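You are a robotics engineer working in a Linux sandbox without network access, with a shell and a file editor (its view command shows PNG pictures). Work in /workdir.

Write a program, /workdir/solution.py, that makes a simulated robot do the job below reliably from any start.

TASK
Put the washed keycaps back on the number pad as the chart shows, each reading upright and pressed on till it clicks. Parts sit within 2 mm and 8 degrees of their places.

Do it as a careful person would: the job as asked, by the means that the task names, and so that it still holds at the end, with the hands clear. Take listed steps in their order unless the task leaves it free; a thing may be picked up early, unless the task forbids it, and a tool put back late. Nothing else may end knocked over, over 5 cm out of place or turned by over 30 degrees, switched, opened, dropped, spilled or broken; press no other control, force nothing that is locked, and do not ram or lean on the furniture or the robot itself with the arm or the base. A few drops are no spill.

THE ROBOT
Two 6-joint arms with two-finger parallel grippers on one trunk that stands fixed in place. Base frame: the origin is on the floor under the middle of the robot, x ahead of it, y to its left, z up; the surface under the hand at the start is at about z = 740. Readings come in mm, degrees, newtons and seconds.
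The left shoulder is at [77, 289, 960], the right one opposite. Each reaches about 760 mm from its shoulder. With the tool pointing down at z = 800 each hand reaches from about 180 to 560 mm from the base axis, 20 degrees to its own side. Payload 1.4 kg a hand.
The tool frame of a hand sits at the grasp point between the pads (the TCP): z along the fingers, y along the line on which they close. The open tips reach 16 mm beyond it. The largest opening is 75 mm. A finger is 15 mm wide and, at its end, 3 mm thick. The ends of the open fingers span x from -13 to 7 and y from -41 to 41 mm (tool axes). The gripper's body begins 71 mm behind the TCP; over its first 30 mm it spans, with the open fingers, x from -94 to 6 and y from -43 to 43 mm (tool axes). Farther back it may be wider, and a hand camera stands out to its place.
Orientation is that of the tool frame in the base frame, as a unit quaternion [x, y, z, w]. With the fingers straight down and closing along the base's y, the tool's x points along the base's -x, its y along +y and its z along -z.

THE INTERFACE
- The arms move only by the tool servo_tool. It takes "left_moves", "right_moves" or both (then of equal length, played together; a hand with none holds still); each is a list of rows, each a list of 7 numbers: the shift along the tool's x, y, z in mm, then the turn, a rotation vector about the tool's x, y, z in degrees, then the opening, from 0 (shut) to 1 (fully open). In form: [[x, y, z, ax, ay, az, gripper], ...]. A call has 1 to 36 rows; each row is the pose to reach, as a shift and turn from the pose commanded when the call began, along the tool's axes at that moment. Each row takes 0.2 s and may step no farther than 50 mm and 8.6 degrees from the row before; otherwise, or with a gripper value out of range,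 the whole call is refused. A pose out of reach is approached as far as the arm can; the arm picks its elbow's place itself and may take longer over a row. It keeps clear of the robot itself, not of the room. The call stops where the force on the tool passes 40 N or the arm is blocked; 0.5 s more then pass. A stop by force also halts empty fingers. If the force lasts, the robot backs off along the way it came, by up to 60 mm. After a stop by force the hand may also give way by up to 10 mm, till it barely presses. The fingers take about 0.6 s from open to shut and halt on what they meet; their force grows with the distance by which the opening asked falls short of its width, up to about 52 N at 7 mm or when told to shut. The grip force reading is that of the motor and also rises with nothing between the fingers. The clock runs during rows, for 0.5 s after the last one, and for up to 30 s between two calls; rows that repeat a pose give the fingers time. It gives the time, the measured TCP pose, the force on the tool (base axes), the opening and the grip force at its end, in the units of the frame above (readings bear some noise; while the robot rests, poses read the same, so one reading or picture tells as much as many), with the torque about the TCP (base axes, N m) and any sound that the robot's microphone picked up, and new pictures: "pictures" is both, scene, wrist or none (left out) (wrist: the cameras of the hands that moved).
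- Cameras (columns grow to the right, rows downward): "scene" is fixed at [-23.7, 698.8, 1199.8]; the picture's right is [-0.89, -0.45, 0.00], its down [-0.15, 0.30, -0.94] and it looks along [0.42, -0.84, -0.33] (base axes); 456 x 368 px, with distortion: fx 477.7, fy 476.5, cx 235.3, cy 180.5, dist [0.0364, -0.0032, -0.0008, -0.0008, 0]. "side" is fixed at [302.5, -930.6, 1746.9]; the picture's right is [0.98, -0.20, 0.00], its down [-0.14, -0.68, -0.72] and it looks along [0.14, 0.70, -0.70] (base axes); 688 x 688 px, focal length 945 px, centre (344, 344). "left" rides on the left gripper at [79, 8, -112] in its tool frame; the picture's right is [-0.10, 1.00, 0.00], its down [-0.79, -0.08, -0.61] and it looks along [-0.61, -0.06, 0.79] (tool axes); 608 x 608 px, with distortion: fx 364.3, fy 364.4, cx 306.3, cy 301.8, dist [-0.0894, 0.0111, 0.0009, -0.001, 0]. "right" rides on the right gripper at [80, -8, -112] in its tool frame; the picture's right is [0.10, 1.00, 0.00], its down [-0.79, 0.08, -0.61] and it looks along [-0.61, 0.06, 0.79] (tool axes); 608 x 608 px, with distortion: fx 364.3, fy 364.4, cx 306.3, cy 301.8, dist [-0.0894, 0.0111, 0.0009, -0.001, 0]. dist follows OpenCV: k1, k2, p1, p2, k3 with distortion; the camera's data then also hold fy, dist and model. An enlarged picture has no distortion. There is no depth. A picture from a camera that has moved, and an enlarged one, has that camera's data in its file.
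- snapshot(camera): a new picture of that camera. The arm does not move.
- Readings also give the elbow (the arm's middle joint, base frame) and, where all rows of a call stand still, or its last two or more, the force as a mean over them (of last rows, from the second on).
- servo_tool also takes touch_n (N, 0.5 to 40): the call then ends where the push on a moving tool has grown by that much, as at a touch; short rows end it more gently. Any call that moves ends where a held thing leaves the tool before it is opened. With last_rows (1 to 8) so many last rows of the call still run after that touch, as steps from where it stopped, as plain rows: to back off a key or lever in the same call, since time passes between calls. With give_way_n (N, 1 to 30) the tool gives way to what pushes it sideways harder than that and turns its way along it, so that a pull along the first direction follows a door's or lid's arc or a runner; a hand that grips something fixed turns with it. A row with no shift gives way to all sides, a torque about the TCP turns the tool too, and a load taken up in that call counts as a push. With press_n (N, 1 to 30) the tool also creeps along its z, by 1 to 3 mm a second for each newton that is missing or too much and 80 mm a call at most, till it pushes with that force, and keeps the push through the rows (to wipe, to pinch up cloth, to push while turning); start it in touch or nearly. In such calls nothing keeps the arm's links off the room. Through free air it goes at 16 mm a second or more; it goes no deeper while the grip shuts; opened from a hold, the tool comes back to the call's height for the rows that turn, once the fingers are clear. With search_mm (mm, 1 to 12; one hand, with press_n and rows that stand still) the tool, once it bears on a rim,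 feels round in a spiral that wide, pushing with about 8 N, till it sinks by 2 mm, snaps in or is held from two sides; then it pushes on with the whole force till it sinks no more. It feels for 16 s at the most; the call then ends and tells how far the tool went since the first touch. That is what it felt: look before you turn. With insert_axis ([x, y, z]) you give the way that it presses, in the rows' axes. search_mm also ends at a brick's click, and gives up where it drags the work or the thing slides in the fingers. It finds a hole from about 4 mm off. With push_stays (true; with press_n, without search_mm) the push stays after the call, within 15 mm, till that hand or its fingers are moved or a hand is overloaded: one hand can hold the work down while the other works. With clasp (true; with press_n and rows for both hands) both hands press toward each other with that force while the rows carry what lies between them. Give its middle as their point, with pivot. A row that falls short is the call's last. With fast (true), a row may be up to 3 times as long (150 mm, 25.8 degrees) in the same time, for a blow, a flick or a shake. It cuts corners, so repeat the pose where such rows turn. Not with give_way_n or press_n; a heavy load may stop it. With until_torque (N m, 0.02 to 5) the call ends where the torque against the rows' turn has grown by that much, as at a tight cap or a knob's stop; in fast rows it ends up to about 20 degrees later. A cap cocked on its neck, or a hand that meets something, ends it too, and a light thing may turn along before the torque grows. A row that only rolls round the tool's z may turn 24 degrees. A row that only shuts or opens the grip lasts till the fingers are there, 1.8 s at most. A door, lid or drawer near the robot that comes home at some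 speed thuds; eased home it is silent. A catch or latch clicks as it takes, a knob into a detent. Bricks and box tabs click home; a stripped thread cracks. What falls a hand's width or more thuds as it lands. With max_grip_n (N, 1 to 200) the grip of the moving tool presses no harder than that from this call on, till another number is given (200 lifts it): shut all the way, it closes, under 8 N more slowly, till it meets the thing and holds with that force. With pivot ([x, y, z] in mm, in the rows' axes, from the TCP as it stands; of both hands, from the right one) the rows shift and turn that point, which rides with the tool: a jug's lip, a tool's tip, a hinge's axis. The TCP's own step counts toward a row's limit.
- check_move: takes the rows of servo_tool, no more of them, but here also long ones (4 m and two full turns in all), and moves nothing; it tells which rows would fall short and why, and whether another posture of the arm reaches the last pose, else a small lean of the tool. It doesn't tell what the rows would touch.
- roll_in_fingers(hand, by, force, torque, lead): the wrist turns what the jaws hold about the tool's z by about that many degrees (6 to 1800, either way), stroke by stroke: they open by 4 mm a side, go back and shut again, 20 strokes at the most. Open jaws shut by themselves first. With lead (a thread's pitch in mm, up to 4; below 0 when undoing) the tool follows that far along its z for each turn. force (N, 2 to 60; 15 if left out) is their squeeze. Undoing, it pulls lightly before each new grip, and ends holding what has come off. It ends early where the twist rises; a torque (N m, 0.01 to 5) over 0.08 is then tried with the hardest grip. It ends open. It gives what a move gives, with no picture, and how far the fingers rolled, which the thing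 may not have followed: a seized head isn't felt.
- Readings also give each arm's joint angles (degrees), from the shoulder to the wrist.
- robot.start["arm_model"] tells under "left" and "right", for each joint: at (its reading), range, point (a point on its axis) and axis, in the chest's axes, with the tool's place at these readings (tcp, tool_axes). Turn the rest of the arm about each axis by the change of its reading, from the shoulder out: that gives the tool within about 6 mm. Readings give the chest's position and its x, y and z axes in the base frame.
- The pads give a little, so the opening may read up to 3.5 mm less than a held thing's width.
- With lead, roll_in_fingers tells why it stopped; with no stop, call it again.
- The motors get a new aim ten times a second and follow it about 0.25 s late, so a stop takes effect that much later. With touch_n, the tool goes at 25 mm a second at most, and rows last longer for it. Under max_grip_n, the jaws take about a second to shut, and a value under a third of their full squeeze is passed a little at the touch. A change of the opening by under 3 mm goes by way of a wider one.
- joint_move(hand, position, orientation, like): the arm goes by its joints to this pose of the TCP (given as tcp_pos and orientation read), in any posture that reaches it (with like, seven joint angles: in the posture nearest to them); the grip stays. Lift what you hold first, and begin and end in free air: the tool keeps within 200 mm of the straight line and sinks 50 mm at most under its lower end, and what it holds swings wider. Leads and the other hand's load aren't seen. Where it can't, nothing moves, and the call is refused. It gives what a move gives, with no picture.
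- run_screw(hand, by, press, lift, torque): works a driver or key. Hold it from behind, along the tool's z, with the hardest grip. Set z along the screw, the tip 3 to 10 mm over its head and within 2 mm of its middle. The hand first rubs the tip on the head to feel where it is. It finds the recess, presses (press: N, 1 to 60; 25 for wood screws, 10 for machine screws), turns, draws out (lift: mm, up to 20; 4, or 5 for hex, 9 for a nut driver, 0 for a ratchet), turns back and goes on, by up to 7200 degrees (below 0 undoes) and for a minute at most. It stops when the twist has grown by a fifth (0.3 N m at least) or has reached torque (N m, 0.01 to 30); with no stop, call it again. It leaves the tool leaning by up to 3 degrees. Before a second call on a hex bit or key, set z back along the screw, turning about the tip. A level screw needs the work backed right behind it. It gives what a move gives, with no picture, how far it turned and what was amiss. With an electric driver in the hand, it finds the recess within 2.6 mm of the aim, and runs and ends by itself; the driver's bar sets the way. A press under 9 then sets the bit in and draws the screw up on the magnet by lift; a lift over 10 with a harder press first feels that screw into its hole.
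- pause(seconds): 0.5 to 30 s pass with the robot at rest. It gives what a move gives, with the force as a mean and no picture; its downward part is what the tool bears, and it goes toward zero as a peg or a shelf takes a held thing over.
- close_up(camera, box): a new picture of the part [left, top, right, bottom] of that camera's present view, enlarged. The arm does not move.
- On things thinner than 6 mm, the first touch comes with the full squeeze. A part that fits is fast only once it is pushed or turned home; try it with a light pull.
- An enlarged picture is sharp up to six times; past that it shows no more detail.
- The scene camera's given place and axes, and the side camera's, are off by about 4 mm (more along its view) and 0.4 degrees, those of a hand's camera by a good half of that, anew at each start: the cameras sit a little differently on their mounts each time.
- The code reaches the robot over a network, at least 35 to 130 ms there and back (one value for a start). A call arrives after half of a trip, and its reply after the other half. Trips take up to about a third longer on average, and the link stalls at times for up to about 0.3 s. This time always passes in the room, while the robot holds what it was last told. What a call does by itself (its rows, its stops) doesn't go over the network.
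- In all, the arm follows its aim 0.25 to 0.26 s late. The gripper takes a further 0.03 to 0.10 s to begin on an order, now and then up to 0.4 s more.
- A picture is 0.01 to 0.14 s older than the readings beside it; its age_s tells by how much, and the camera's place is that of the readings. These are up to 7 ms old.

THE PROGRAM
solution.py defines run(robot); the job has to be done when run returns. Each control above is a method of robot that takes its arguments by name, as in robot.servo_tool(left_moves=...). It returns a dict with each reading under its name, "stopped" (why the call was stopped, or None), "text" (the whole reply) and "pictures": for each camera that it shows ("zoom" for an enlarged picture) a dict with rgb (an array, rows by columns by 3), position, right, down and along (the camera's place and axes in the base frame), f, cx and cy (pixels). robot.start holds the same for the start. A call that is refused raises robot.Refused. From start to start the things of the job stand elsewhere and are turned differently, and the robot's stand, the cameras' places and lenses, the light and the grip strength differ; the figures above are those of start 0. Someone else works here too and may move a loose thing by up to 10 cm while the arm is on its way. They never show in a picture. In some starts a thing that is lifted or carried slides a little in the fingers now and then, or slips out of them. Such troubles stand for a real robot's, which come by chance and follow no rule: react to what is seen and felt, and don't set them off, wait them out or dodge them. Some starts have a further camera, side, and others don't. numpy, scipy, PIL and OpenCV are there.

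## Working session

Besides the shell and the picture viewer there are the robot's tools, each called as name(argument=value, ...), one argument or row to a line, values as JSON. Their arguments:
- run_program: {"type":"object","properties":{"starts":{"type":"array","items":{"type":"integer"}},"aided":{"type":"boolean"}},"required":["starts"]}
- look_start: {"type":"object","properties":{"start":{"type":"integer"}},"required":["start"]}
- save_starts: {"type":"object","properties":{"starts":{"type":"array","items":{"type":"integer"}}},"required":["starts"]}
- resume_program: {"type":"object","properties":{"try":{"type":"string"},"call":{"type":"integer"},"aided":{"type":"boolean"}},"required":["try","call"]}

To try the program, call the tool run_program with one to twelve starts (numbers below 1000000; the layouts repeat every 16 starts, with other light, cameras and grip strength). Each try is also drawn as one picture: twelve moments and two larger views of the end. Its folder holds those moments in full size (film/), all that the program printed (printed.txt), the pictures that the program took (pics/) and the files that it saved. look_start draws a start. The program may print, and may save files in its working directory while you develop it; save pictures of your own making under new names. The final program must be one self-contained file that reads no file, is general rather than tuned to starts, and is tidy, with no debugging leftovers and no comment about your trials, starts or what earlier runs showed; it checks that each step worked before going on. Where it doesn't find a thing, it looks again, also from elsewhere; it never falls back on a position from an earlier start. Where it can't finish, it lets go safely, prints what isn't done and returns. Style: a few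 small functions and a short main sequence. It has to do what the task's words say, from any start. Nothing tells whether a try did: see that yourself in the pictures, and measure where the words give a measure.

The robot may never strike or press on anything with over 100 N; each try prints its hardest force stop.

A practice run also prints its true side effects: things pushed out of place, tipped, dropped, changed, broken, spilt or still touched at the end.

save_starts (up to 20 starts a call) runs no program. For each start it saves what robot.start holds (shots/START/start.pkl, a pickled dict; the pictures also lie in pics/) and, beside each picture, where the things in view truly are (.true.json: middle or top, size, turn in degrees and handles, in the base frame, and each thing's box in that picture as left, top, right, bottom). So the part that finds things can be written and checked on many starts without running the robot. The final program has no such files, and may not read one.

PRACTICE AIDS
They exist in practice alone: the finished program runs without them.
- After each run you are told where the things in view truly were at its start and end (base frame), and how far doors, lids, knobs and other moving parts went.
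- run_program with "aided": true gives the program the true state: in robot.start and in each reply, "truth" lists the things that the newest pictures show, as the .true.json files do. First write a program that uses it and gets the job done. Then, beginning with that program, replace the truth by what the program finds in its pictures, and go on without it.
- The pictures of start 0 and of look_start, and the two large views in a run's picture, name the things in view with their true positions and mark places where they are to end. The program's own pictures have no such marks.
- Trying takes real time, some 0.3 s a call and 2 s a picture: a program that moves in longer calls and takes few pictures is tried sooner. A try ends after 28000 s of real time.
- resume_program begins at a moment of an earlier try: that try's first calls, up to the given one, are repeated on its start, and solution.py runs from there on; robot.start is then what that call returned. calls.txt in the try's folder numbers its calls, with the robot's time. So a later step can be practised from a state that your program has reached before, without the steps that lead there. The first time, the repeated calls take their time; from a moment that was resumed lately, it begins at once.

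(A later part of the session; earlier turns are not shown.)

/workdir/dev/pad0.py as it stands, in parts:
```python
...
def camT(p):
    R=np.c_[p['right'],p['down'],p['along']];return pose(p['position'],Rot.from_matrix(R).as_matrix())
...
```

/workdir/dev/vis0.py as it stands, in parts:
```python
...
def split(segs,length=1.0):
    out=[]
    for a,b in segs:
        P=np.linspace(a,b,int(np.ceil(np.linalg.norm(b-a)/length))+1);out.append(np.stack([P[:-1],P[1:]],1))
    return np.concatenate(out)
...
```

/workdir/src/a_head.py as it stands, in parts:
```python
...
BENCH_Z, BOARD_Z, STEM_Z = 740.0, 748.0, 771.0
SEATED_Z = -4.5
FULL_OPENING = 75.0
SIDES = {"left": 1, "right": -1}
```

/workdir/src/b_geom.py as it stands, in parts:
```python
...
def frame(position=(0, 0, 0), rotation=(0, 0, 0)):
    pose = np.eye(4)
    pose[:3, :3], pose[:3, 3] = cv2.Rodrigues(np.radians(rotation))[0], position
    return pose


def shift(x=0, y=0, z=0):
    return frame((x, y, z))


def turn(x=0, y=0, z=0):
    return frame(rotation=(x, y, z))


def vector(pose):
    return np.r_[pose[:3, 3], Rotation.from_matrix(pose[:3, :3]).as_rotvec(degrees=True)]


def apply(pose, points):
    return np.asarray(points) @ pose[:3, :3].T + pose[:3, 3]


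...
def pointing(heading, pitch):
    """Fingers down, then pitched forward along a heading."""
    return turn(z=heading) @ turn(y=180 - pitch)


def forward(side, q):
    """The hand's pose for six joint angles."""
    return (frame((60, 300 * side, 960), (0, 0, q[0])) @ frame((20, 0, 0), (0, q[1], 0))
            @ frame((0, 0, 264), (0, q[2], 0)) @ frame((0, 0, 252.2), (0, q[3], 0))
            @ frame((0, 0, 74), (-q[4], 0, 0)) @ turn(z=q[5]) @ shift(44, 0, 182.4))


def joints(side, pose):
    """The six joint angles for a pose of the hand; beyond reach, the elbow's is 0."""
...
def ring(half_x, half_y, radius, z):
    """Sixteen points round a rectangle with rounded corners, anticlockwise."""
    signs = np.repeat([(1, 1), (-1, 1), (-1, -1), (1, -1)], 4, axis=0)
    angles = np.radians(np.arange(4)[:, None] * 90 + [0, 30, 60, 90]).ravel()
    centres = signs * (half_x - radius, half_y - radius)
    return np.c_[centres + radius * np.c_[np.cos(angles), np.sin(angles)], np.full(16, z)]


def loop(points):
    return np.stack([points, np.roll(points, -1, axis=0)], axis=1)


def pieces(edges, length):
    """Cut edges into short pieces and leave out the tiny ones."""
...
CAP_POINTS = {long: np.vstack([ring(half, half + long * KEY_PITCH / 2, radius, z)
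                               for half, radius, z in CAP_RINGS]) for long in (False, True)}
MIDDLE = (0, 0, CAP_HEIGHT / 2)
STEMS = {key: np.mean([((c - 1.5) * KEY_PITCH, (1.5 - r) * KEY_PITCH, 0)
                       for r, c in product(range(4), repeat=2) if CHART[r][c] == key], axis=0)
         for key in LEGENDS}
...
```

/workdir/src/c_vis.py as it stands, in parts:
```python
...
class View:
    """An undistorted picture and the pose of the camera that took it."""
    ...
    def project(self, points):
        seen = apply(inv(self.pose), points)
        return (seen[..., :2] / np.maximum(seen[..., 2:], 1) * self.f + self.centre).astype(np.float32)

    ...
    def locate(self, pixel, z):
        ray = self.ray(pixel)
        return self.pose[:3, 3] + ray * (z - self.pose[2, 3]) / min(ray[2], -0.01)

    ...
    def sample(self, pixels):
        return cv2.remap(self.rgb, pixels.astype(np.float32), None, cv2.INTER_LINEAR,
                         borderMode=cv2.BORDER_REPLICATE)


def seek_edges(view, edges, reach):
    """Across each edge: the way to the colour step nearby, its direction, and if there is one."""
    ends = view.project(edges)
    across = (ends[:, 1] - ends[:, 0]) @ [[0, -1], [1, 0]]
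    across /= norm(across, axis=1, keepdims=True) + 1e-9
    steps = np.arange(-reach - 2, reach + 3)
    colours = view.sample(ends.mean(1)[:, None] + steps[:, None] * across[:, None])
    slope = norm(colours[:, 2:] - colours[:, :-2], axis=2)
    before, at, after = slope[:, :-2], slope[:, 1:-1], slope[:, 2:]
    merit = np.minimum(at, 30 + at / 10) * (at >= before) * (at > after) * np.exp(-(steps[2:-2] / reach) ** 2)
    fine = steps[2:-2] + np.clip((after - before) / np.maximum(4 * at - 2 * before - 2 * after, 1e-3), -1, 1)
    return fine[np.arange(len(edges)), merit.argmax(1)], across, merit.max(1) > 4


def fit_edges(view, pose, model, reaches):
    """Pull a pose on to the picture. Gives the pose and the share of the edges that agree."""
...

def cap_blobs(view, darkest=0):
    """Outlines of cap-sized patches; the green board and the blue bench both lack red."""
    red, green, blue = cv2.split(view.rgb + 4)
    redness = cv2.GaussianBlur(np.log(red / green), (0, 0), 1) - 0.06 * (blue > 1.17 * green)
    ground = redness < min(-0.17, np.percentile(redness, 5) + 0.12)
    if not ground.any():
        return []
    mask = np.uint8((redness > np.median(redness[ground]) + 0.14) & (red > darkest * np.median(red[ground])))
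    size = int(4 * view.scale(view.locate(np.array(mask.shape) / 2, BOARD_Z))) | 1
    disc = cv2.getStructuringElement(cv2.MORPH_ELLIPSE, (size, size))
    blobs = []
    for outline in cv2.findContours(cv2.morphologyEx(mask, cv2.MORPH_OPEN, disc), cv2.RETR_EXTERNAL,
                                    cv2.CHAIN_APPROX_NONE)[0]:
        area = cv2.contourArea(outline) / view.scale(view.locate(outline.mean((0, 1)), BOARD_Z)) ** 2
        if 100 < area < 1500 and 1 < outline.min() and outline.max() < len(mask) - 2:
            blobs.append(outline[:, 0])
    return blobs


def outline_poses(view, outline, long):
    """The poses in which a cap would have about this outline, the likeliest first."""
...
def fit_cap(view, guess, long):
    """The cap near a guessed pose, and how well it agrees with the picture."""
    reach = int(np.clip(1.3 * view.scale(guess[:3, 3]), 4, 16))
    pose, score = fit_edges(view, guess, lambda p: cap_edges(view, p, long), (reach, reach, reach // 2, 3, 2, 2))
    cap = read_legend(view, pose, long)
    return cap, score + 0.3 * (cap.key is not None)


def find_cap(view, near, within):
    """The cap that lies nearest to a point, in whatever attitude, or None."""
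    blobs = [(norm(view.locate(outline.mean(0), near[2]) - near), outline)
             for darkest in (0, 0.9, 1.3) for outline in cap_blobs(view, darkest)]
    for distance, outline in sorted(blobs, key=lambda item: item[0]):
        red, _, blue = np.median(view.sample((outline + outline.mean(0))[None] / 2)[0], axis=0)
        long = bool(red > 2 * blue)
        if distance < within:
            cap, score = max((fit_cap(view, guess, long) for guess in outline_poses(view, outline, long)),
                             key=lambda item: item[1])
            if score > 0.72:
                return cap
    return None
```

View /workdir/v/a.png

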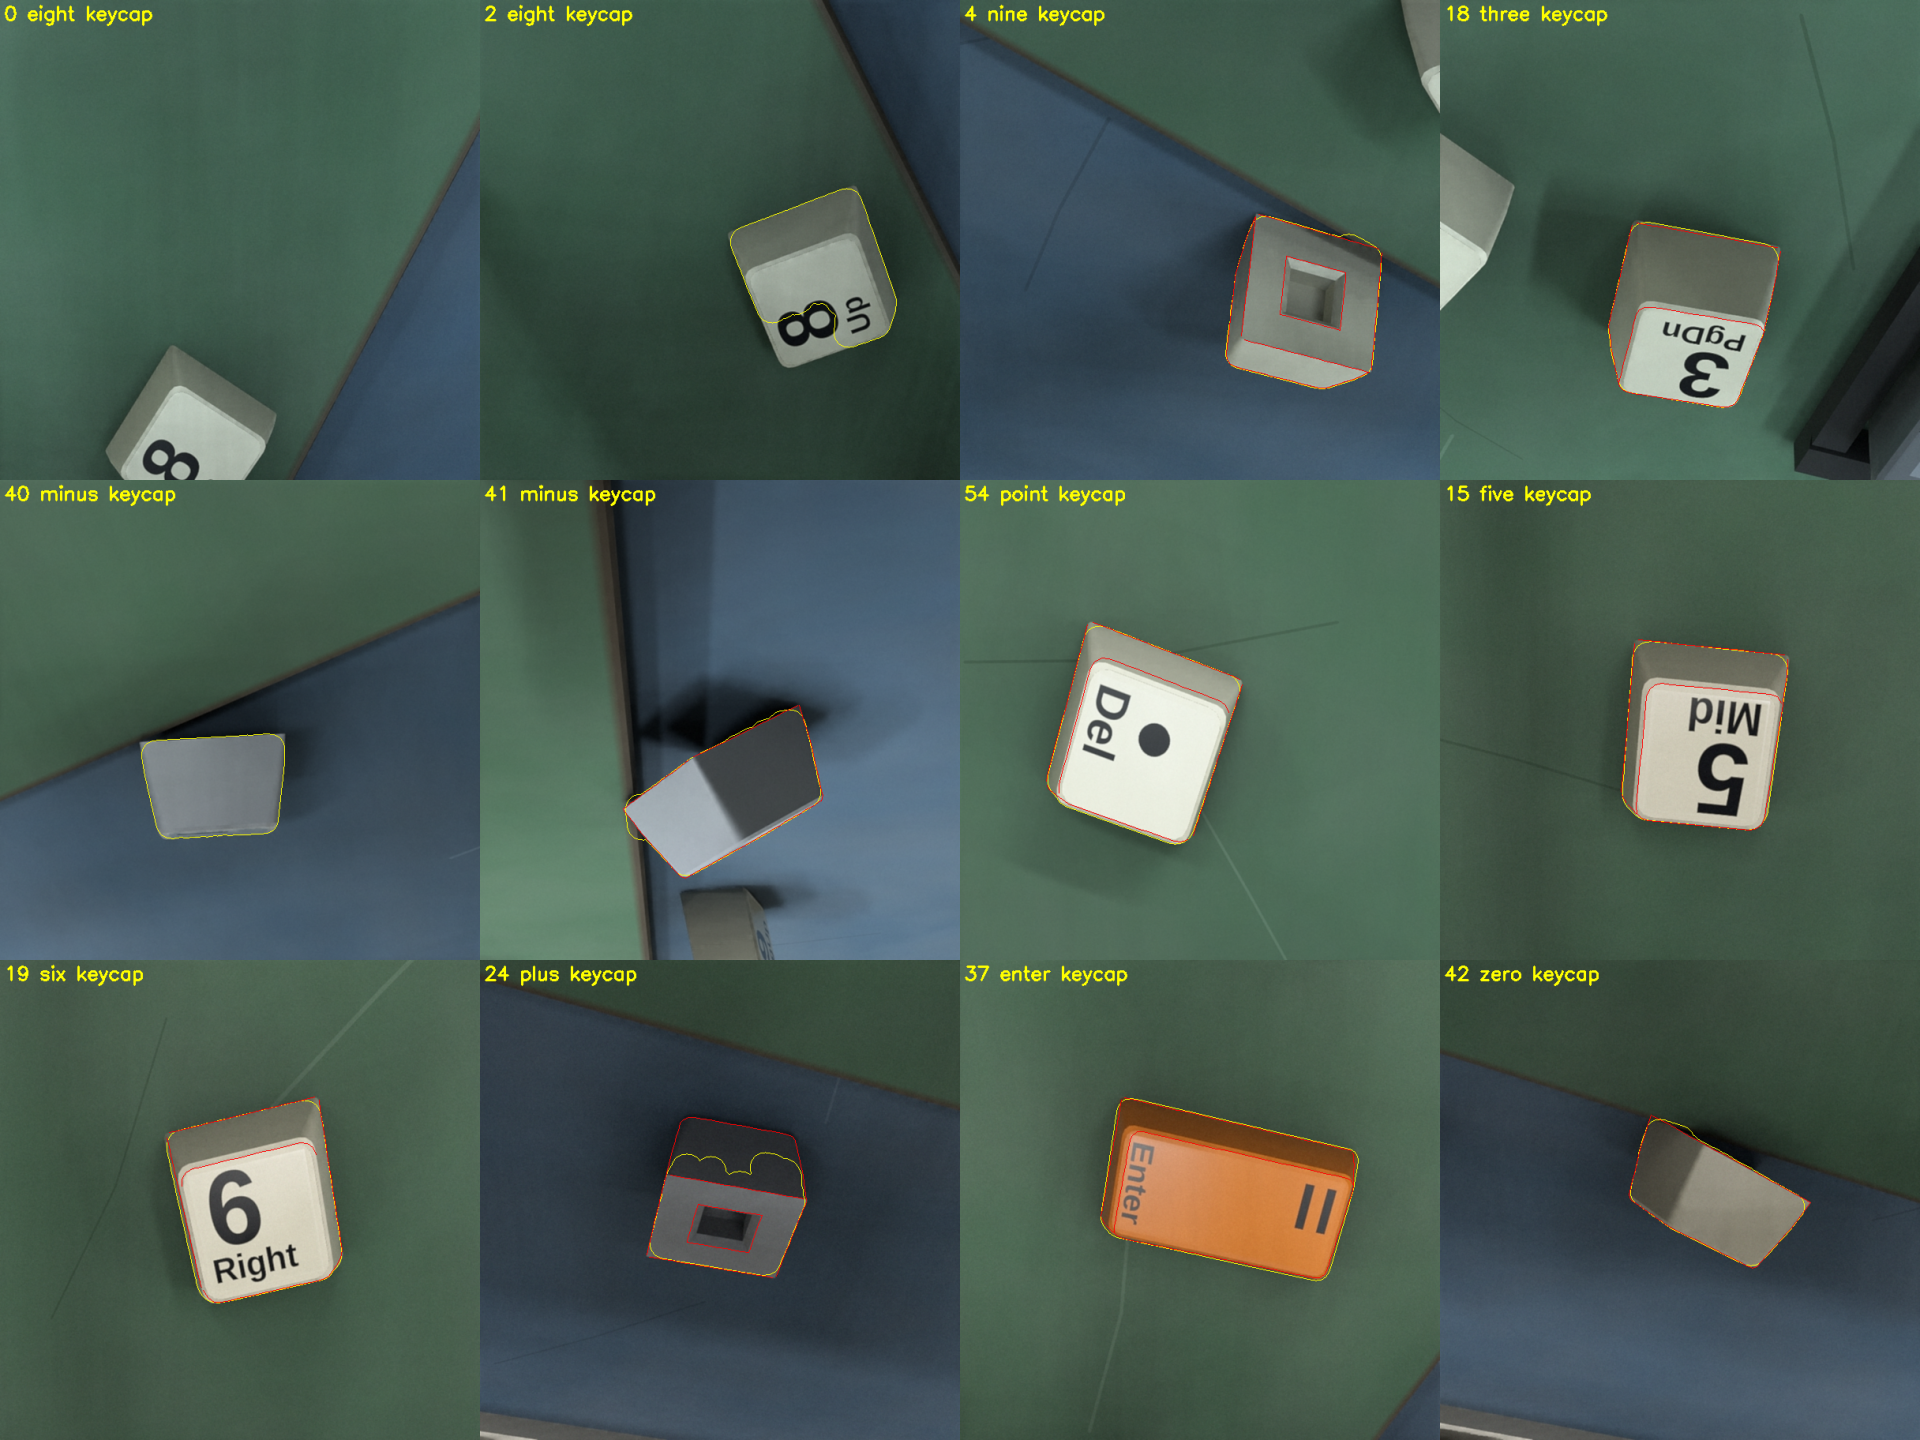

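```bash
cd /workdir; python3 - <<'EOF'
s=open('src/c_vis.py').read()
s=s.replace("np.minimum(at, 30 + at / 10) * (at","at * (at")
s=s.replace("def cap_blobs(view, darkest=0):","def cap_blobs(view, margin=0.14, darkest=0):").replace("+ 0.14) &","+ margin) &")
s=s.replace("for darkest in (0, 0.9, 1.3) for outline in cap_blobs(view, darkest)]","for cut in ((0.14, 0), (0.09, 0), (0.09, 0.9), (0.09, 1.3)) for outline in cap_blobs(view, *cut)]")
a=s.index("    for distance, outline in sorted(blobs")
s=s[:a]+'''    best, best_score = None, 0.62
    for distance, outline in blobs:
        if distance < min(within, min(d for d, _ in blobs) + 8) and best_score < 1.2:
            red, _, blue = np.median(view.sample((outline + outline.mean(0))[None] / 2)[0], axis=0)
            long = bool(red > 2 * blue)
            for guess in outline_poses(view, outline, long):
                cap, score = fit_cap(view, guess, long)
                if score > best_score:
                    best, best_score = cap, score
    return best


def hidden(view, points, solids):
    """Which points fall outside the picture or within the outline of one of the solids."""
    mask = np.pad(np.zeros(np.subtract(view.rgb.shape[:2], 8), np.uint8), 4, constant_values=1)
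    for solid in solids:
        cv2.fillConvexPoly(mask, np.int32(cv2.convexHull(view.project(solid))), 1)
    column, row = np.clip(np.int32(view.project(points)), 0, len(mask) - 1).T
    return cv2.dilate(mask, np.ones((7, 7)))[row, column] > 0


def seat(key):
    return frame(STEMS[key] + (0, 0, SEATED_Z))


def pad_edges(view, pose, seated, covers):
    """The pad's edges that show: its rim, the crosses on bare stems and the tops of seated caps."""
    arm = np.array([(1.9, -0.55, 0), (1.9, 0.55, 0), (0.55, 0.55, 0)])
    cross = np.vstack([apply(turn(z=90 * k), arm) for k in range(4)])
    eye, covers, edges = apply(inv(pose), view.pose[:3, 3]), list(covers), []
    for key in sorted(STEMS, key=lambda k: (k not in seated, norm(STEMS[k] - eye))):
        cap = apply(seat(key), CAP_POINTS[key == "="])
        own = apply(seat(key), top_edges(eye - STEMS[key], key == "=")) if key in seated else loop(cross + STEMS[key])
        edges.append(own[~hidden(view, apply(pose, own.mean(1)), covers[:len(covers) - len(edges) * (key in seated)])])
        covers += [apply(pose, cap)] * (key in seated)
    rim = pieces(np.vstack([loop(ring(39, 39, 0, -10)), loop(ring(45.6, 49.6, 5, -10.4) + (0, 4, 0))]), 2.5)
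    return np.vstack(edges + [rim[~hidden(view, apply(pose, rim.mean(1)), covers)]])


def top_edges(eye, long):
    near, far = loop(CAP_POINTS[long][16:32]), loop(CAP_POINTS[long][32:48])
    outward = np.cross(near[:, 1] - near[:, 0], (0, 0, 1))
    steep = outward @ eye < -eye[2] * norm(outward, axis=1)
    return pieces(np.where(steep[:, None, None], far, near), 2.5)


def track_pad(view, guess, seated=(), covers=(), leeway=5.0):
    """The pad's pose when it lies within leeway mm of a guess, or None."""
    edges = pad_edges(view, guess, seated, covers)
    ends, scale = view.project(apply(guess, edges)), view.scale(guess[:3, 3])
    if len(edges) < 30:
        return None
    across = (ends[:, 1] - ends[:, 0]) @ [[0, -1], [1, 0]]
    across *= 2 / (norm(across, axis=1, keepdims=True) + 1e-9)
    slides = np.array(list(product(np.arange(-leeway * scale, leeway * scale, 2), repeat=2)))
    spots = slides[:, None] + ends.mean(1)
    contrast = np.sqrt(norm(view.sample(spots + across) - view.sample(spots - across), axis=2)).sum(1)
    guess = frame(view.pose[:3, :2] @ slides[contrast.argmax()] / scale) @ guess
    edges = pad_edges(view, guess, seated, covers)
    pose, score = fit_edges(view, guess, lambda _: edges, (6, 4, 3, 2, 2))
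    log('track', len(edges), round(score, 2), slides[contrast.argmax()] / scale)
    return pose if score > 0.55 else None


def find_pad(view):
    """The pose of the bare pad, roughly, from the pattern of its red stems, or None."""
    red, green, blue = cv2.split(view.rgb)
    mask = np.uint8((red > 1.35 * green + 8) & (green - blue < 0.25 * (red - blue)))
    _, _, stats, centres = cv2.connectedComponentsWithStats(cv2.morphologyEx(mask, cv2.MORPH_CLOSE, np.ones((3, 3))))
    spots = np.array([view.locate(centre, STEM_Z - 2) for centre in centres])
    sized = [12 < area / view.scale(spot) ** 2 < 110 for area, spot in zip(stats[:, 4], spots)]
    centres, spots, stems = centres[sized], spots[sized], np.array(list(STEMS.values())) - (0, 0, 2.5)
    if len(spots) < 14:
        return None
    anchor = spots[norm(spots - np.median(spots, axis=0), axis=1).argmin()]
    tries = [norm(apply(frame(anchor, (0, 0, yaw)) @ frame(-stem), stems)[:, None] - spots, axis=2)
             for yaw, stem in product(range(0, 360, 4), stems)]
    gaps = min(tries, key=lambda g: np.minimum(g.min(1), 9).sum())
    matched = gaps.min(1) < 7
    if matched.sum() < 14:
        return None
    _, rotation, position = cv2.solvePnP(stems[matched], (centres[gaps.argmin(1)[matched]] - view.centre) / view.f,
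                                         np.eye(3), None, flags=cv2.SOLVEPNP_SQPNP)
    return view.pose @ frame(position.ravel(), np.degrees(rotation.ravel()))


def find_tips(view, opening):
    """Where the fingertips show in a view that is given in the hand's frame."""
    tips = []
    for side in (-1, 1):
        y, z = np.meshgrid(side * opening / 2 + np.arange(-12, 12, 0.1), np.arange(22, -20, -0.1))
        colours = view.sample(view.project(np.dstack([np.full_like(y, 5), y, z])))
        greenness = np.uint8(np.clip(4 * colours[..., 1] - 3.2 * colours[..., 0], 0, 255))
        mask = cv2.threshold(greenness, 0, 1, cv2.THRESH_OTSU + cv2.THRESH_BINARY_INV)[1]
        labels = cv2.connectedComponents(cv2.morphologyEx(mask, cv2.MORPH_OPEN, np.ones((7, 7))))[1]
        finger = labels == np.bincount(labels[-1], mask[-1]).argmax()
        end = finger & (z > z[finger].max() - 1.5)
        tips.append((5, y[end].mean(), z[end].mean()))
    return np.array(tips)


'''
open('src/c_vis.py','w').write(s)
EOF
cat > src/d_hand.py <<'EOF'
# ---------------------------------------------------------------- the hands

class Hand:
    """One arm and its camera, in true poses: the readings are corrected by joint offsets."""

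    def __init__(self, robot, name):
        self.robot, self.name, self.side, self.reply = robot, name, SIDES[name], robot.start
        self.offsets, self.opening = np.zeros(6), FULL_OPENING
        self.lens = robot.start["pictures"][name]
        axes = Rotation.from_matrix(np.c_[self.lens["right"], self.lens["down"], self.lens["along"]])
        self.eye = inv(self.reading) @ frame(self.lens["position"], axes.as_rotvec(degrees=True))

    @property
    def reading(self):
        rotation = Rotation.from_quat(self.reply[self.name + "_orientation"]).as_rotvec(degrees=True)
        return frame(self.reply[self.name + "_tcp_pos"], rotation) @ shift(z=16)

    @property
    def pose(self):
        return self.offset(self.reading, self.offsets)

    @property
    def width(self):
        return self.reply[self.name + "_width"]

    def offset(self, pose, offsets):
        q = joints(self.side, pose)
        return forward(self.side, q + offsets) @ inv(forward(self.side, q)) @ pose

    def servo(self, poses, **options):
        """One call that takes the hand through these poses."""
        rows = [[*vector(shift(z=16) @ inv(self.reading) @ self.offset(pose, -self.offsets) @ shift(z=-16)).tolist(),
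                 float(self.opening) / FULL_OPENING] for pose in poses]
        self.reply = self.robot.servo_tool(**{self.name + "_moves": rows}, **options)

    def glide(self, goal, step=8.0, **options):
        """Go to a nearby pose in a straight line."""
        way = vector(inv(self.pose) @ goal)
        count = min(35, int(max(norm(way[:3]) / step, norm(way[3:]) / 4)) + 1)
        shares = np.r_[1:count + 1, count] / count
        self.servo([self.pose @ frame(share * way[:3], share * way[3:]) for share in shares], **options)

    def grip(self, opening, **options):
        self.opening = opening
        self.servo([self.pose] * 2, **options)

    def travel(self, goal, height=805):
        """Go to a pose by the joints, crossing over at a safe height. Tells if it got there."""
        for _ in range(4):
            start = self.pose
            q, span = joints(self.side, start), joints(self.side, goal) - joints(self.side, start)
            crossing = [forward(self.side, q + share * span) for share in np.linspace(0, 1, 150)]
            for pose in crossing:
                pose[2, 3] = max(pose[2, 3], height)
            fine = ([shift(z=z) @ start for z in np.arange(0, height - start[2, 3], 4)] + crossing
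                    + [shift(z=z) @ goal for z in np.arange(0, height - goal[2, 3], 4)[::-1]])
            poses = [start]
            for pose in fine:
                way = vector(inv(poses[-1]) @ pose)
                if norm(way[:3]) > (30 if pose[2, 3] >= height else 12) or norm(way[3:]) > 6:
                    poses.append(pose)
            self.servo((poses[1:] + [goal] * 2)[:36])
            if self.reply["stopped"]:
                break
            if norm(vector(inv(self.pose) @ goal)) < 6:
                return True
        log('TRAVEL FAILED', vector(inv(self.pose) @ goal), self.reply['stopped'])
        return False

    def look(self, point, span):
        """A picture that shows about span mm round a point."""
        camera = self.pose @ self.eye
        x, y, depth = apply(inv(camera), point)
        bend = 1 + self.lens["dist"][0] * min((x * x + y * y) / depth ** 2, 1)
        half = np.clip(self.lens["f"] * span / 2 / depth, 51, 303)
        middle = np.array([x, y]) / depth * bend * self.lens["f"] + (self.lens["cx"], self.lens["cy"])
        middle = np.clip(middle, half, len(self.lens["rgb"]) - half)
        box = [int(edge) for edge in (*(middle - half), *(middle + half))]
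        return View(self.robot.close_up(camera=self.name, box=box)["pictures"]["zoom"], camera)

    def fingers(self):
        """Convex pieces that enclose the fingers."""
        sections = [(0, -6, 6, 3.5), (-22, -17, 9, 8), (-75, -70, 16, 35)]
        rings = [[[(x, side * (self.width / 2 + y), z) for x in (front, back) for y in (0, thick)]
                  for z, front, back, thick in sections] for side in (-1, 1)]
        return [apply(self.pose, finger[k] + finger[k + 1]) for finger in rings for k in range(2)]

    def reaches(self, pose):
        q = joints(self.side, pose)
        read = q - self.offsets
        return 24 < q[2] < 150 and abs(read[3] - 13.75) < 85 and abs(read[4]) < 80 and abs(read[5]) < 115

    def measure_eye(self):
        """Set the camera's place on the hand from the open fingertips. Tells if that worked."""
        view = self.look(self.pose[:3, 3], 105)
        view.pose = self.eye
        first, second = find_tips(view, self.width) - self.eye[:3, 3]
        place = (5, 0, -0.7) - (first + second) / 2 * (self.width + 3.25) / norm(second - first)
        log('eye', place, place - self.eye[:3, 3], second - first)
        if abs(second[2] - first[2]) > 1.5 or norm(place - self.eye[:3, 3]) > 12:
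            return False
        self.eye[:3, 3] = place
        return True


EOF
cat > dev/dbg.py <<'EOF'
import pickle, time
np.set_printoptions(precision=2, suppress=True, linewidth=200, legacy='1.25')
VIEWS = []
def log(*a): print(f'[{len(VIEWS)-1}/{CALLS[0]}]', *a)
CALLS = [0]
_look = Hand.look
def look(self, point, span):
    v = _look(self, point, span); CALLS[0] += 1
    VIEWS.append(dict(pose=v.pose.copy(), hand=self.pose, name=self.name, point=np.array(point), span=span, width=self.width, f=v.f, centre=v.centre, fingers=self.fingers(), reading=self.reading))
    return v
Hand.look = look
_servo = Hand.servo
def servo(self, poses, **o):
    _servo(self, poses, **o); CALLS[0] += 1
    extra = [l for l in self.reply['text'].split('\n') if not l.startswith(('left_', 'right_', 'time', 'chest')) and 'joints allow' not in l]
    if extra: log('   reply:', extra)
Hand.servo = servo
_run = run
def run(robot):
    try: _run(robot)
    finally: pickle.dump(VIEWS, open('views.pkl', 'wb'))
EOF
cat > dev/x1.py <<'EOF'
def azimuth(hand,p): return np.degrees(np.arctan2(p[1]-300*hand.side,p[0]-60))
def lookout(hand,point,rel,off,pitches=range(0,50,5)):
    for pitch in pitches:
        T=frame(point)@pointing(azimuth(hand,point)+rel,pitch)@frame(-np.array(off))
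        if hand.reaches(T): return T
def park(hand): return hand.travel(shift(260,430*hand.side,930)@pointing(0,0))
def calibrate(hands,guess):
    obs=[]
    for hand in hands:
        for rel,off,p0 in ((0,(20,0,100),0),(-55,(20,0,70),10),(0,(20,0,70),30),(55,(20,0,70),10)):
            T=lookout(hand,guess,rel,off,range(p0,50,5));hand.travel(T)
            if not rel and not p0:
                hand.travel(shift(330,200*hand.side,830)@pointing(0,0));hand.measure_eye();hand.travel(T)
            v=hand.look(guess,170);P=find_pad(v)
            P=None if P is None else track_pad(v,P,(),hand.fingers(),3)
            if P is not None: obs.append((hand,hand.reading,inv(hand.pose)@P));log(vector(P))
        park(hand)
    def f(x):
        pad=frame((x[0],x[1],STEM_Z),(0,0,x[2]))
        return np.r_[np.concatenate([vector(inv(pad)@h.offset(r,x[3:9] if h.side>0 else x[9:])@s)*[1,1,1,4,4,4] for h,r,s in obs]),x[3:]/2]
    P=obs[0][1]@obs[0][2]
    r=least_squares(f,np.r_[P[:2,3],vector(P)[5],np.zeros(12)]);log(r.x,'\n',r.fun[:-12].reshape(-1,6));x=r.x
    for h in hands: h.offsets=x[3:9] if h.side>0 else x[9:]
    return frame((x[0],x[1],STEM_Z),(0,0,x[2]))
def grasp(k,pitch,hz=8): return shift(z=hz)@pointing(90*k,pitch)@shift(-np.clip(pitch/8,-2.5,2.5),0,2)
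def level(T): return frame(T[:3,3],(0,0,np.degrees(np.arctan2(T[1,0],T[0,0]))))
def F(h): return h.reply[h.name+'_contact_force']
def run(robot):
    L,R=hands=[Hand(robot,n) for n in SIDES]
    for h in hands: park(h)
    th={t['name']:t for t in robot.start['truth']}
    pad=calibrate(hands,np.array([379,0,765.]))
    h=R;seated=[]
    for name,pitch,force in (('six',10,15),('one',25,15),('four',0,15)):
        X=np.array(th[name+' keycap']['centre'],float)
        h.opening=40
        h.travel(lookout(h,X,0,(0,0,55)));cap=find_cap(h.look(X,70),X,30);log(cap.key,vector(cap.pose),X)
        for k in range(4):
            G=grasp(k,pitch)
            if h.reaches(cap.pose@G) and h.reaches(pad@seat(cap.key)@G): break
        else: log('no grasp');continue
        log('k',k)
        h.travel(shift(z=20)@level(cap.pose)@G)
        for z in (10,0,None):
            X=apply(cap.pose,MIDDLE);v=h.look(X,50);c=find_cap(v,X,15)
            if c is None: log('lost')
            else: cap=c
            log('err',vector(inv(cap.pose)@h.pose@inv(G)),vector(cap.pose))
            if z is not None: h.glide(shift(z=z)@level(cap.pose)@G,4)
        h.grip(0,max_grip_n=force);log('width',h.width,h.reply[h.name+'_grasp_force'])
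        held=inv(G)
        for z in (0,20):
            if z: h.glide(shift(z=z)@h.pose)
            v=h.look(h.pose[:3,3],40);c,sc=fit_cap(v,h.pose@held,False);held=inv(h.pose)@c.pose;log('held',c.key,sc,vector(G@held),h.width)
        goal=lambda z:pad@frame(STEMS[cap.key]+(0,0,z))@inv(held)
        h.travel(goal(14))
        def fix():
            nonlocal pad,held
            v=h.look(h.pose[:3,3],90);c,sc=fit_cap(v,h.pose@held,False)
            P=track_pad(v,pad,seated,h.fingers()+[apply(c.pose,CAP_POINTS[False])])
            if P is not None: pad=P
            log('fix',round(sc,2),'slip',vector(inv(h.pose@held)@c.pose),'cap',vector(inv(pad@frame(STEMS[cap.key]))@c.pose),'F',F(h),h.width)
            held=inv(h.pose)@c.pose
        for z in (6,2,2,2,0,-1.5,-3):
            fix();h.glide(goal(z),2)
        fix()
        W=h.pose@held
        h.grip(h.width+5);fix()
        h.glide(shift(z=15)@h.pose);held=inv(h.pose)@W;fix()
        h.grip(5)
        top=lambda z:pad@frame(STEMS[cap.key]+(0,0,z))@pointing(90*k,pitch)@shift(-np.clip(pitch/2,-4.5,4.5),0,0)
        h.glide(top(12),3)
        for z in (9,7,5,3,1,-1,-3,-6,-9):
            if z==9: h.glide(top(z),2)
            else: h.glide(shift(z=z-last)@h.pose,1)
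            last=z
            log('press',z,vector(inv(top(0))@h.pose),F(h))
            if 'click' in h.reply['text'] or norm(F(h))>25: break
        W=pad@seat(cap.key);held=inv(h.pose)@W;fix()
        h.glide(shift(z=25)@h.pose);h.grip(40);held=inv(h.pose)@W;fix()
        seated.append(cap.key)
    park(h)
EOF
cat src/a_head.py src/b_geom.py src/c_vis.py src/d_hand.py dev/x1.py dev/dbg.py > solution.py; python3 - <<'EOF'
exec(open('solution.py').read())
import pickle
for hd,p in ((30,20),(-60,40),(140,-10)):
    T=shift(400,0,780)@pointing(hd,p);q=joints(-1,T);print(q,abs(forward(-1,q)-T).max())
L=pickle.load(open('runs/004_start5/log.pkl','rb'))
import sys;sys.path.insert(0,'dev')
from pad0 import camT
for i in (1,3,5,7,9,11):
    v=View(L[i]['pic'],camT(L[i]['pic']));P=find_pad(v)
    if P is not None:
        t=time.time();Q=track_pad(v,P,leeway=3);print(vector(P),Q is not None and vector(Q),time.time()-t)
EOF
```

```text
[41.98 39.98 80.03 40.39 -4.07 11.27] 1.7053025658242404e-13
[ 51.31  62.59  41.81  92.55 -36.79 116.98] 1.1368683772161603e-13
[ 50.94  49.24  65.71  65.22 -10.   -89.04] 1.1368683772161603e-13
[-1/0] track 452 0.89 [0.1 0.1]
[366.58   6.06 773.79   0.46   4.04 -89.04] [366.85   6.11 773.69   0.68   3.77 -89.06] 0.01776409149169922
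[-1/0] track 452 0.83 [-0.19  0.28]
[369.46   2.69 773.45   0.69   3.9  -89.15] [369.73   2.72 773.53   0.69   3.79 -89.16] 0.018401622772216797
[-1/0] track 452 0.74 [0.13 0.13]
[368.1    3.53 775.73   0.8    4.24 -89.29] [368.2    3.55 776.06   0.84   4.18 -89.3 ] 0.017774581909179688
[-1/0] track 450 0.84 [0.02 0.45]
[369.14   2.29 770.93  -0.43   3.4  -88.43] [369.45   2.33 771.07  -0.19   3.18 -88.48] 0.017162084579467773
[-1/0] track 452 0.86 [-0.07  0.42]
[370.02   3.97 769.88  -0.17   3.79 -88.67] [370.07   4.12 770.1   -0.1    3.6  -88.72] 0.015784025192260742
[-1/0] track 446 0.81 [0.08 0.52]
[371.77   1.79 771.81   0.22   2.84 -88.21] [372.05   2.03 771.87   0.44   2.83 -88.22] 0.01654362678527832
```

```bash
cd /workdir && ls && wc -l src/* dev/* && cat src/a_head.py src/b_geom.py
```

```text
dev
pics
runs
shots
solution.py
src
start0
v
       44 src/a_head.py
      100 src/b_geom.py
      234 src/c_vis.py
      105 src/d_hand.py
       60 dev/base.py
       21 dev/dbg.py
       26 dev/e1.py
       32 dev/e2.py
       26 dev/e3.py
       25 dev/e4.py
       52 dev/geo.py
    33085 dev/items.pkl
       27 dev/kin.py
        9 dev/mkleg.py
       51 dev/pad0.py
   149712 dev/padviews.pkl
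       11 dev/sheet.py
       24 dev/t.py
        5 dev/t2.py
    14066 dev/tmpl.pkl
       18 dev/tmpl.py
       72 dev/vis0.py
       82 dev/x1.py
   197887 total
"""Put the keycaps back on the number pad, steering by the wrist cameras.

Poses are 4x4 matrices in mm and degrees. A cap's frame lies in the middle of its underside and
the pad's amid the tops of its stems, both with x to the reader's right and z up. A hand's frame
is the tool frame moved out to the fingertips.
"""
from collections import namedtuple
from itertools import product

import cv2
import numpy as np
from numpy.linalg import inv, norm
from scipy.optimize import least_squares
from scipy.spatial.transform import Rotation

CHART = ["789-", "456+", "123=", "0%.="]
# The ink on each cap's top as a 9 x 9 thumbnail, from 0 (bare) to 9 (covered).
LEGENDS = {
    "7": "056650000 011450000 001710000 005400000 008200000 006000000 111000000 335444451 212321230",
    "8": "026620000 063370000 036630000 064460000 073370000 025520000 212100000 325300000 022100000",
    "9": "026610000 073460000 073370000 026570000 043550000 015510000 232122210 334444430 102311300",
    "-": "000000000 000000000 166652000 144331000 000000000 000000000 242012000 243344400 233434200",
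    "4": "001630000 005740000 025540000 072650000 055761000 000320000 210022100 313544200 232322200",
    "5": "046640000 053000000 067730000 021280000 053470000 025510000 224103000 346445000 233334000",
    "6": "015620000 054330000 075620000 073370000 054460000 015510000 232122200 343354400 111321100",
    "+": "002200000 004300000 278771000 015410000 004300000 000000000 040030300 163545400 323434400",
    "1": "015500000 045600000 003600000 003600000 014610000 046660000 231000300 342544400 232234300",
    "2": "026620000 053460000 000650000 006500000 056210000 056650000 231000000 315444541 231322221",
    "3": "026620000 042460000 003630000 002550000 064470000 025520000 231132210 333343330 102311110",
    "0": "016610000 054450000 072270000 072270000 054450000 015510000 211010000 344461000 232332000",
    "%": "000000000 253320000 335540000 035523000 022351000 000000000 242102000 344425000 210424000",
    ".": "000000000 000000000 001100000 019910000 018800000 000000000 232002000 314543000 232322000",
    "=": "133331000 133331000 000000000 000000000 000000000 000000000 000000000 000000000 232233320",
}
# A cap's cross sections as (half width, corner radius, height); the Enter cap is longer.
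CAP_RINGS = [(9.0, 0.45, 0.0), (7.63, 1.54, 10.58), (7.22, 1.2, 11.0), (8.6, 0.75, 4.0)]
CAP_HEIGHT = 11.0
KEY_PITCH = 19.0
BENCH_Z, BOARD_Z, STEM_Z = 740.0, 748.0, 771.0
SEATED_Z = -4.5
FULL_OPENING = 75.0
SIDES = {"left": 1, "right": -1}


# ---------------------------------------------------------------- geometry

def frame(position=(0, 0, 0), rotation=(0, 0, 0)):
    pose = np.eye(4)
    pose[:3, :3], pose[:3, 3] = cv2.Rodrigues(np.radians(rotation))[0], position
    return pose


def shift(x=0, y=0, z=0):
    return frame((x, y, z))


def turn(x=0, y=0, z=0):
    return frame(rotation=(x, y, z))


def vector(pose):
    return np.r_[pose[:3, 3], Rotation.from_matrix(pose[:3, :3]).as_rotvec(degrees=True)]


def apply(pose, points):
    return np.asarray(points) @ pose[:3, :3].T + pose[:3, 3]


def tilt(pose):
    return np.degrees(np.arccos(np.clip(pose[2, 2], -1, 1)))


def pointing(heading, pitch):
    """Fingers down, then pitched forward along a heading."""
    return turn(z=heading) @ turn(y=180 - pitch)


def forward(side, q):
    """The hand's pose for six joint angles."""
    return (frame((60, 300 * side, 960), (0, 0, q[0])) @ frame((20, 0, 0), (0, q[1], 0))
            @ frame((0, 0, 264), (0, q[2], 0)) @ frame((0, 0, 252.2), (0, q[3], 0))
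            @ frame((0, 0, 74), (-q[4], 0, 0)) @ turn(z=q[5]) @ shift(44, 0, 182.4))


def joints(side, pose):
    """The six joint angles for a pose of the hand; beyond reach, the elbow's is 0."""
    wrist = apply(pose, (-44, 0, -182.4)) - (60, 300 * side, 960)
    azimuth = np.arctan2(wrist[1], wrist[0])
    wrist, x, z = np.array([wrist, pose[:3, 0], pose[:3, 2]]) @ turn(z=np.degrees(azimuth))[:3, :3]
    lean = np.arctan2(z[0], -z[2])
    out, up = wrist[0] - 20 - 74 * np.sin(lean), wrist[2] + 74 * np.cos(lean)
    elbow = np.arccos(np.clip((out ** 2 + up ** 2 - 264 ** 2 - 252.2 ** 2) / (528 * 252.2), -1, 1))
    shoulder = np.arctan2(out, up) - np.arctan2(252.2 * np.sin(elbow), 264 + 252.2 * np.cos(elbow))
    roll = np.arctan2(x[1] / np.hypot(z[0], z[2]), -x[0] * np.cos(lean) - x[2] * np.sin(lean))
    return np.degrees([azimuth, shoulder, elbow, np.pi - lean - shoulder - elbow, np.arcsin(z[1]), roll])


# ---------------------------------------------------------------- shapes

def ring(half_x, half_y, radius, z):
    """Sixteen points round a rectangle with rounded corners, anticlockwise."""
    signs = np.repeat([(1, 1), (-1, 1), (-1, -1), (1, -1)], 4, axis=0)
    angles = np.radians(np.arange(4)[:, None] * 90 + [0, 30, 60, 90]).ravel()
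    centres = signs * (half_x - radius, half_y - radius)
    return np.c_[centres + radius * np.c_[np.cos(angles), np.sin(angles)], np.full(16, z)]


def loop(points):
    return np.stack([points, np.roll(points, -1, axis=0)], axis=1)


def pieces(edges, length):
    """Cut edges into short pieces and leave out the tiny ones."""
    spans = edges[:, 1] - edges[:, 0]
    counts = np.round(norm(spans, axis=1) / length).astype(int)
    edge = np.repeat(np.arange(len(edges)), counts)
    share = ((np.arange(len(edge)) - (counts.cumsum() - counts)[edge])[:, None] + [0, 1]) / counts[edge, None]
    return edges[edge, :1] + share[..., None] * spans[edge, None]


CAP_POINTS = {long: np.vstack([ring(half, half + long * KEY_PITCH / 2, radius, z)
                               for half, radius, z in CAP_RINGS]) for long in (False, True)}
MIDDLE = (0, 0, CAP_HEIGHT / 2)
STEMS = {key: np.mean([((c - 1.5) * KEY_PITCH, (1.5 - r) * KEY_PITCH, 0)
                       for r, c in product(range(4), repeat=2) if CHART[r][c] == key], axis=0)
         for key in LEGENDS}
Cap = namedtuple("Cap", "pose long key")


def cap_edges(view, pose, long):
    """The edges of a cap that show in a view: its outline and the creases between its faces."""
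    points, eye = CAP_POINTS[long], apply(inv(pose), view.pose[:3, 3])
    base, top, waist = points[:16], points[16:32], points[48:]
    hull = cv2.convexHull(view.project(apply(pose, points)), returnPoints=False).ravel()
    normals = np.cross(np.roll(top, -1, axis=0) - top, top - base)
    facing = (normals * (eye - base)).sum(1) > 0.12 * norm(eye) * norm(normals, axis=1)
    edges = [loop(points[hull])]
    if eye[2] - CAP_HEIGHT > 0.12 * norm(eye):
        edges.append(loop(top)[facing])
    if eye[2] < -0.12 * norm(eye):
        edges += [loop(base)[facing], loop(ring(4.2, 4.2, 0, 0))]
    return pieces(np.vstack(edges), 1.0)
```

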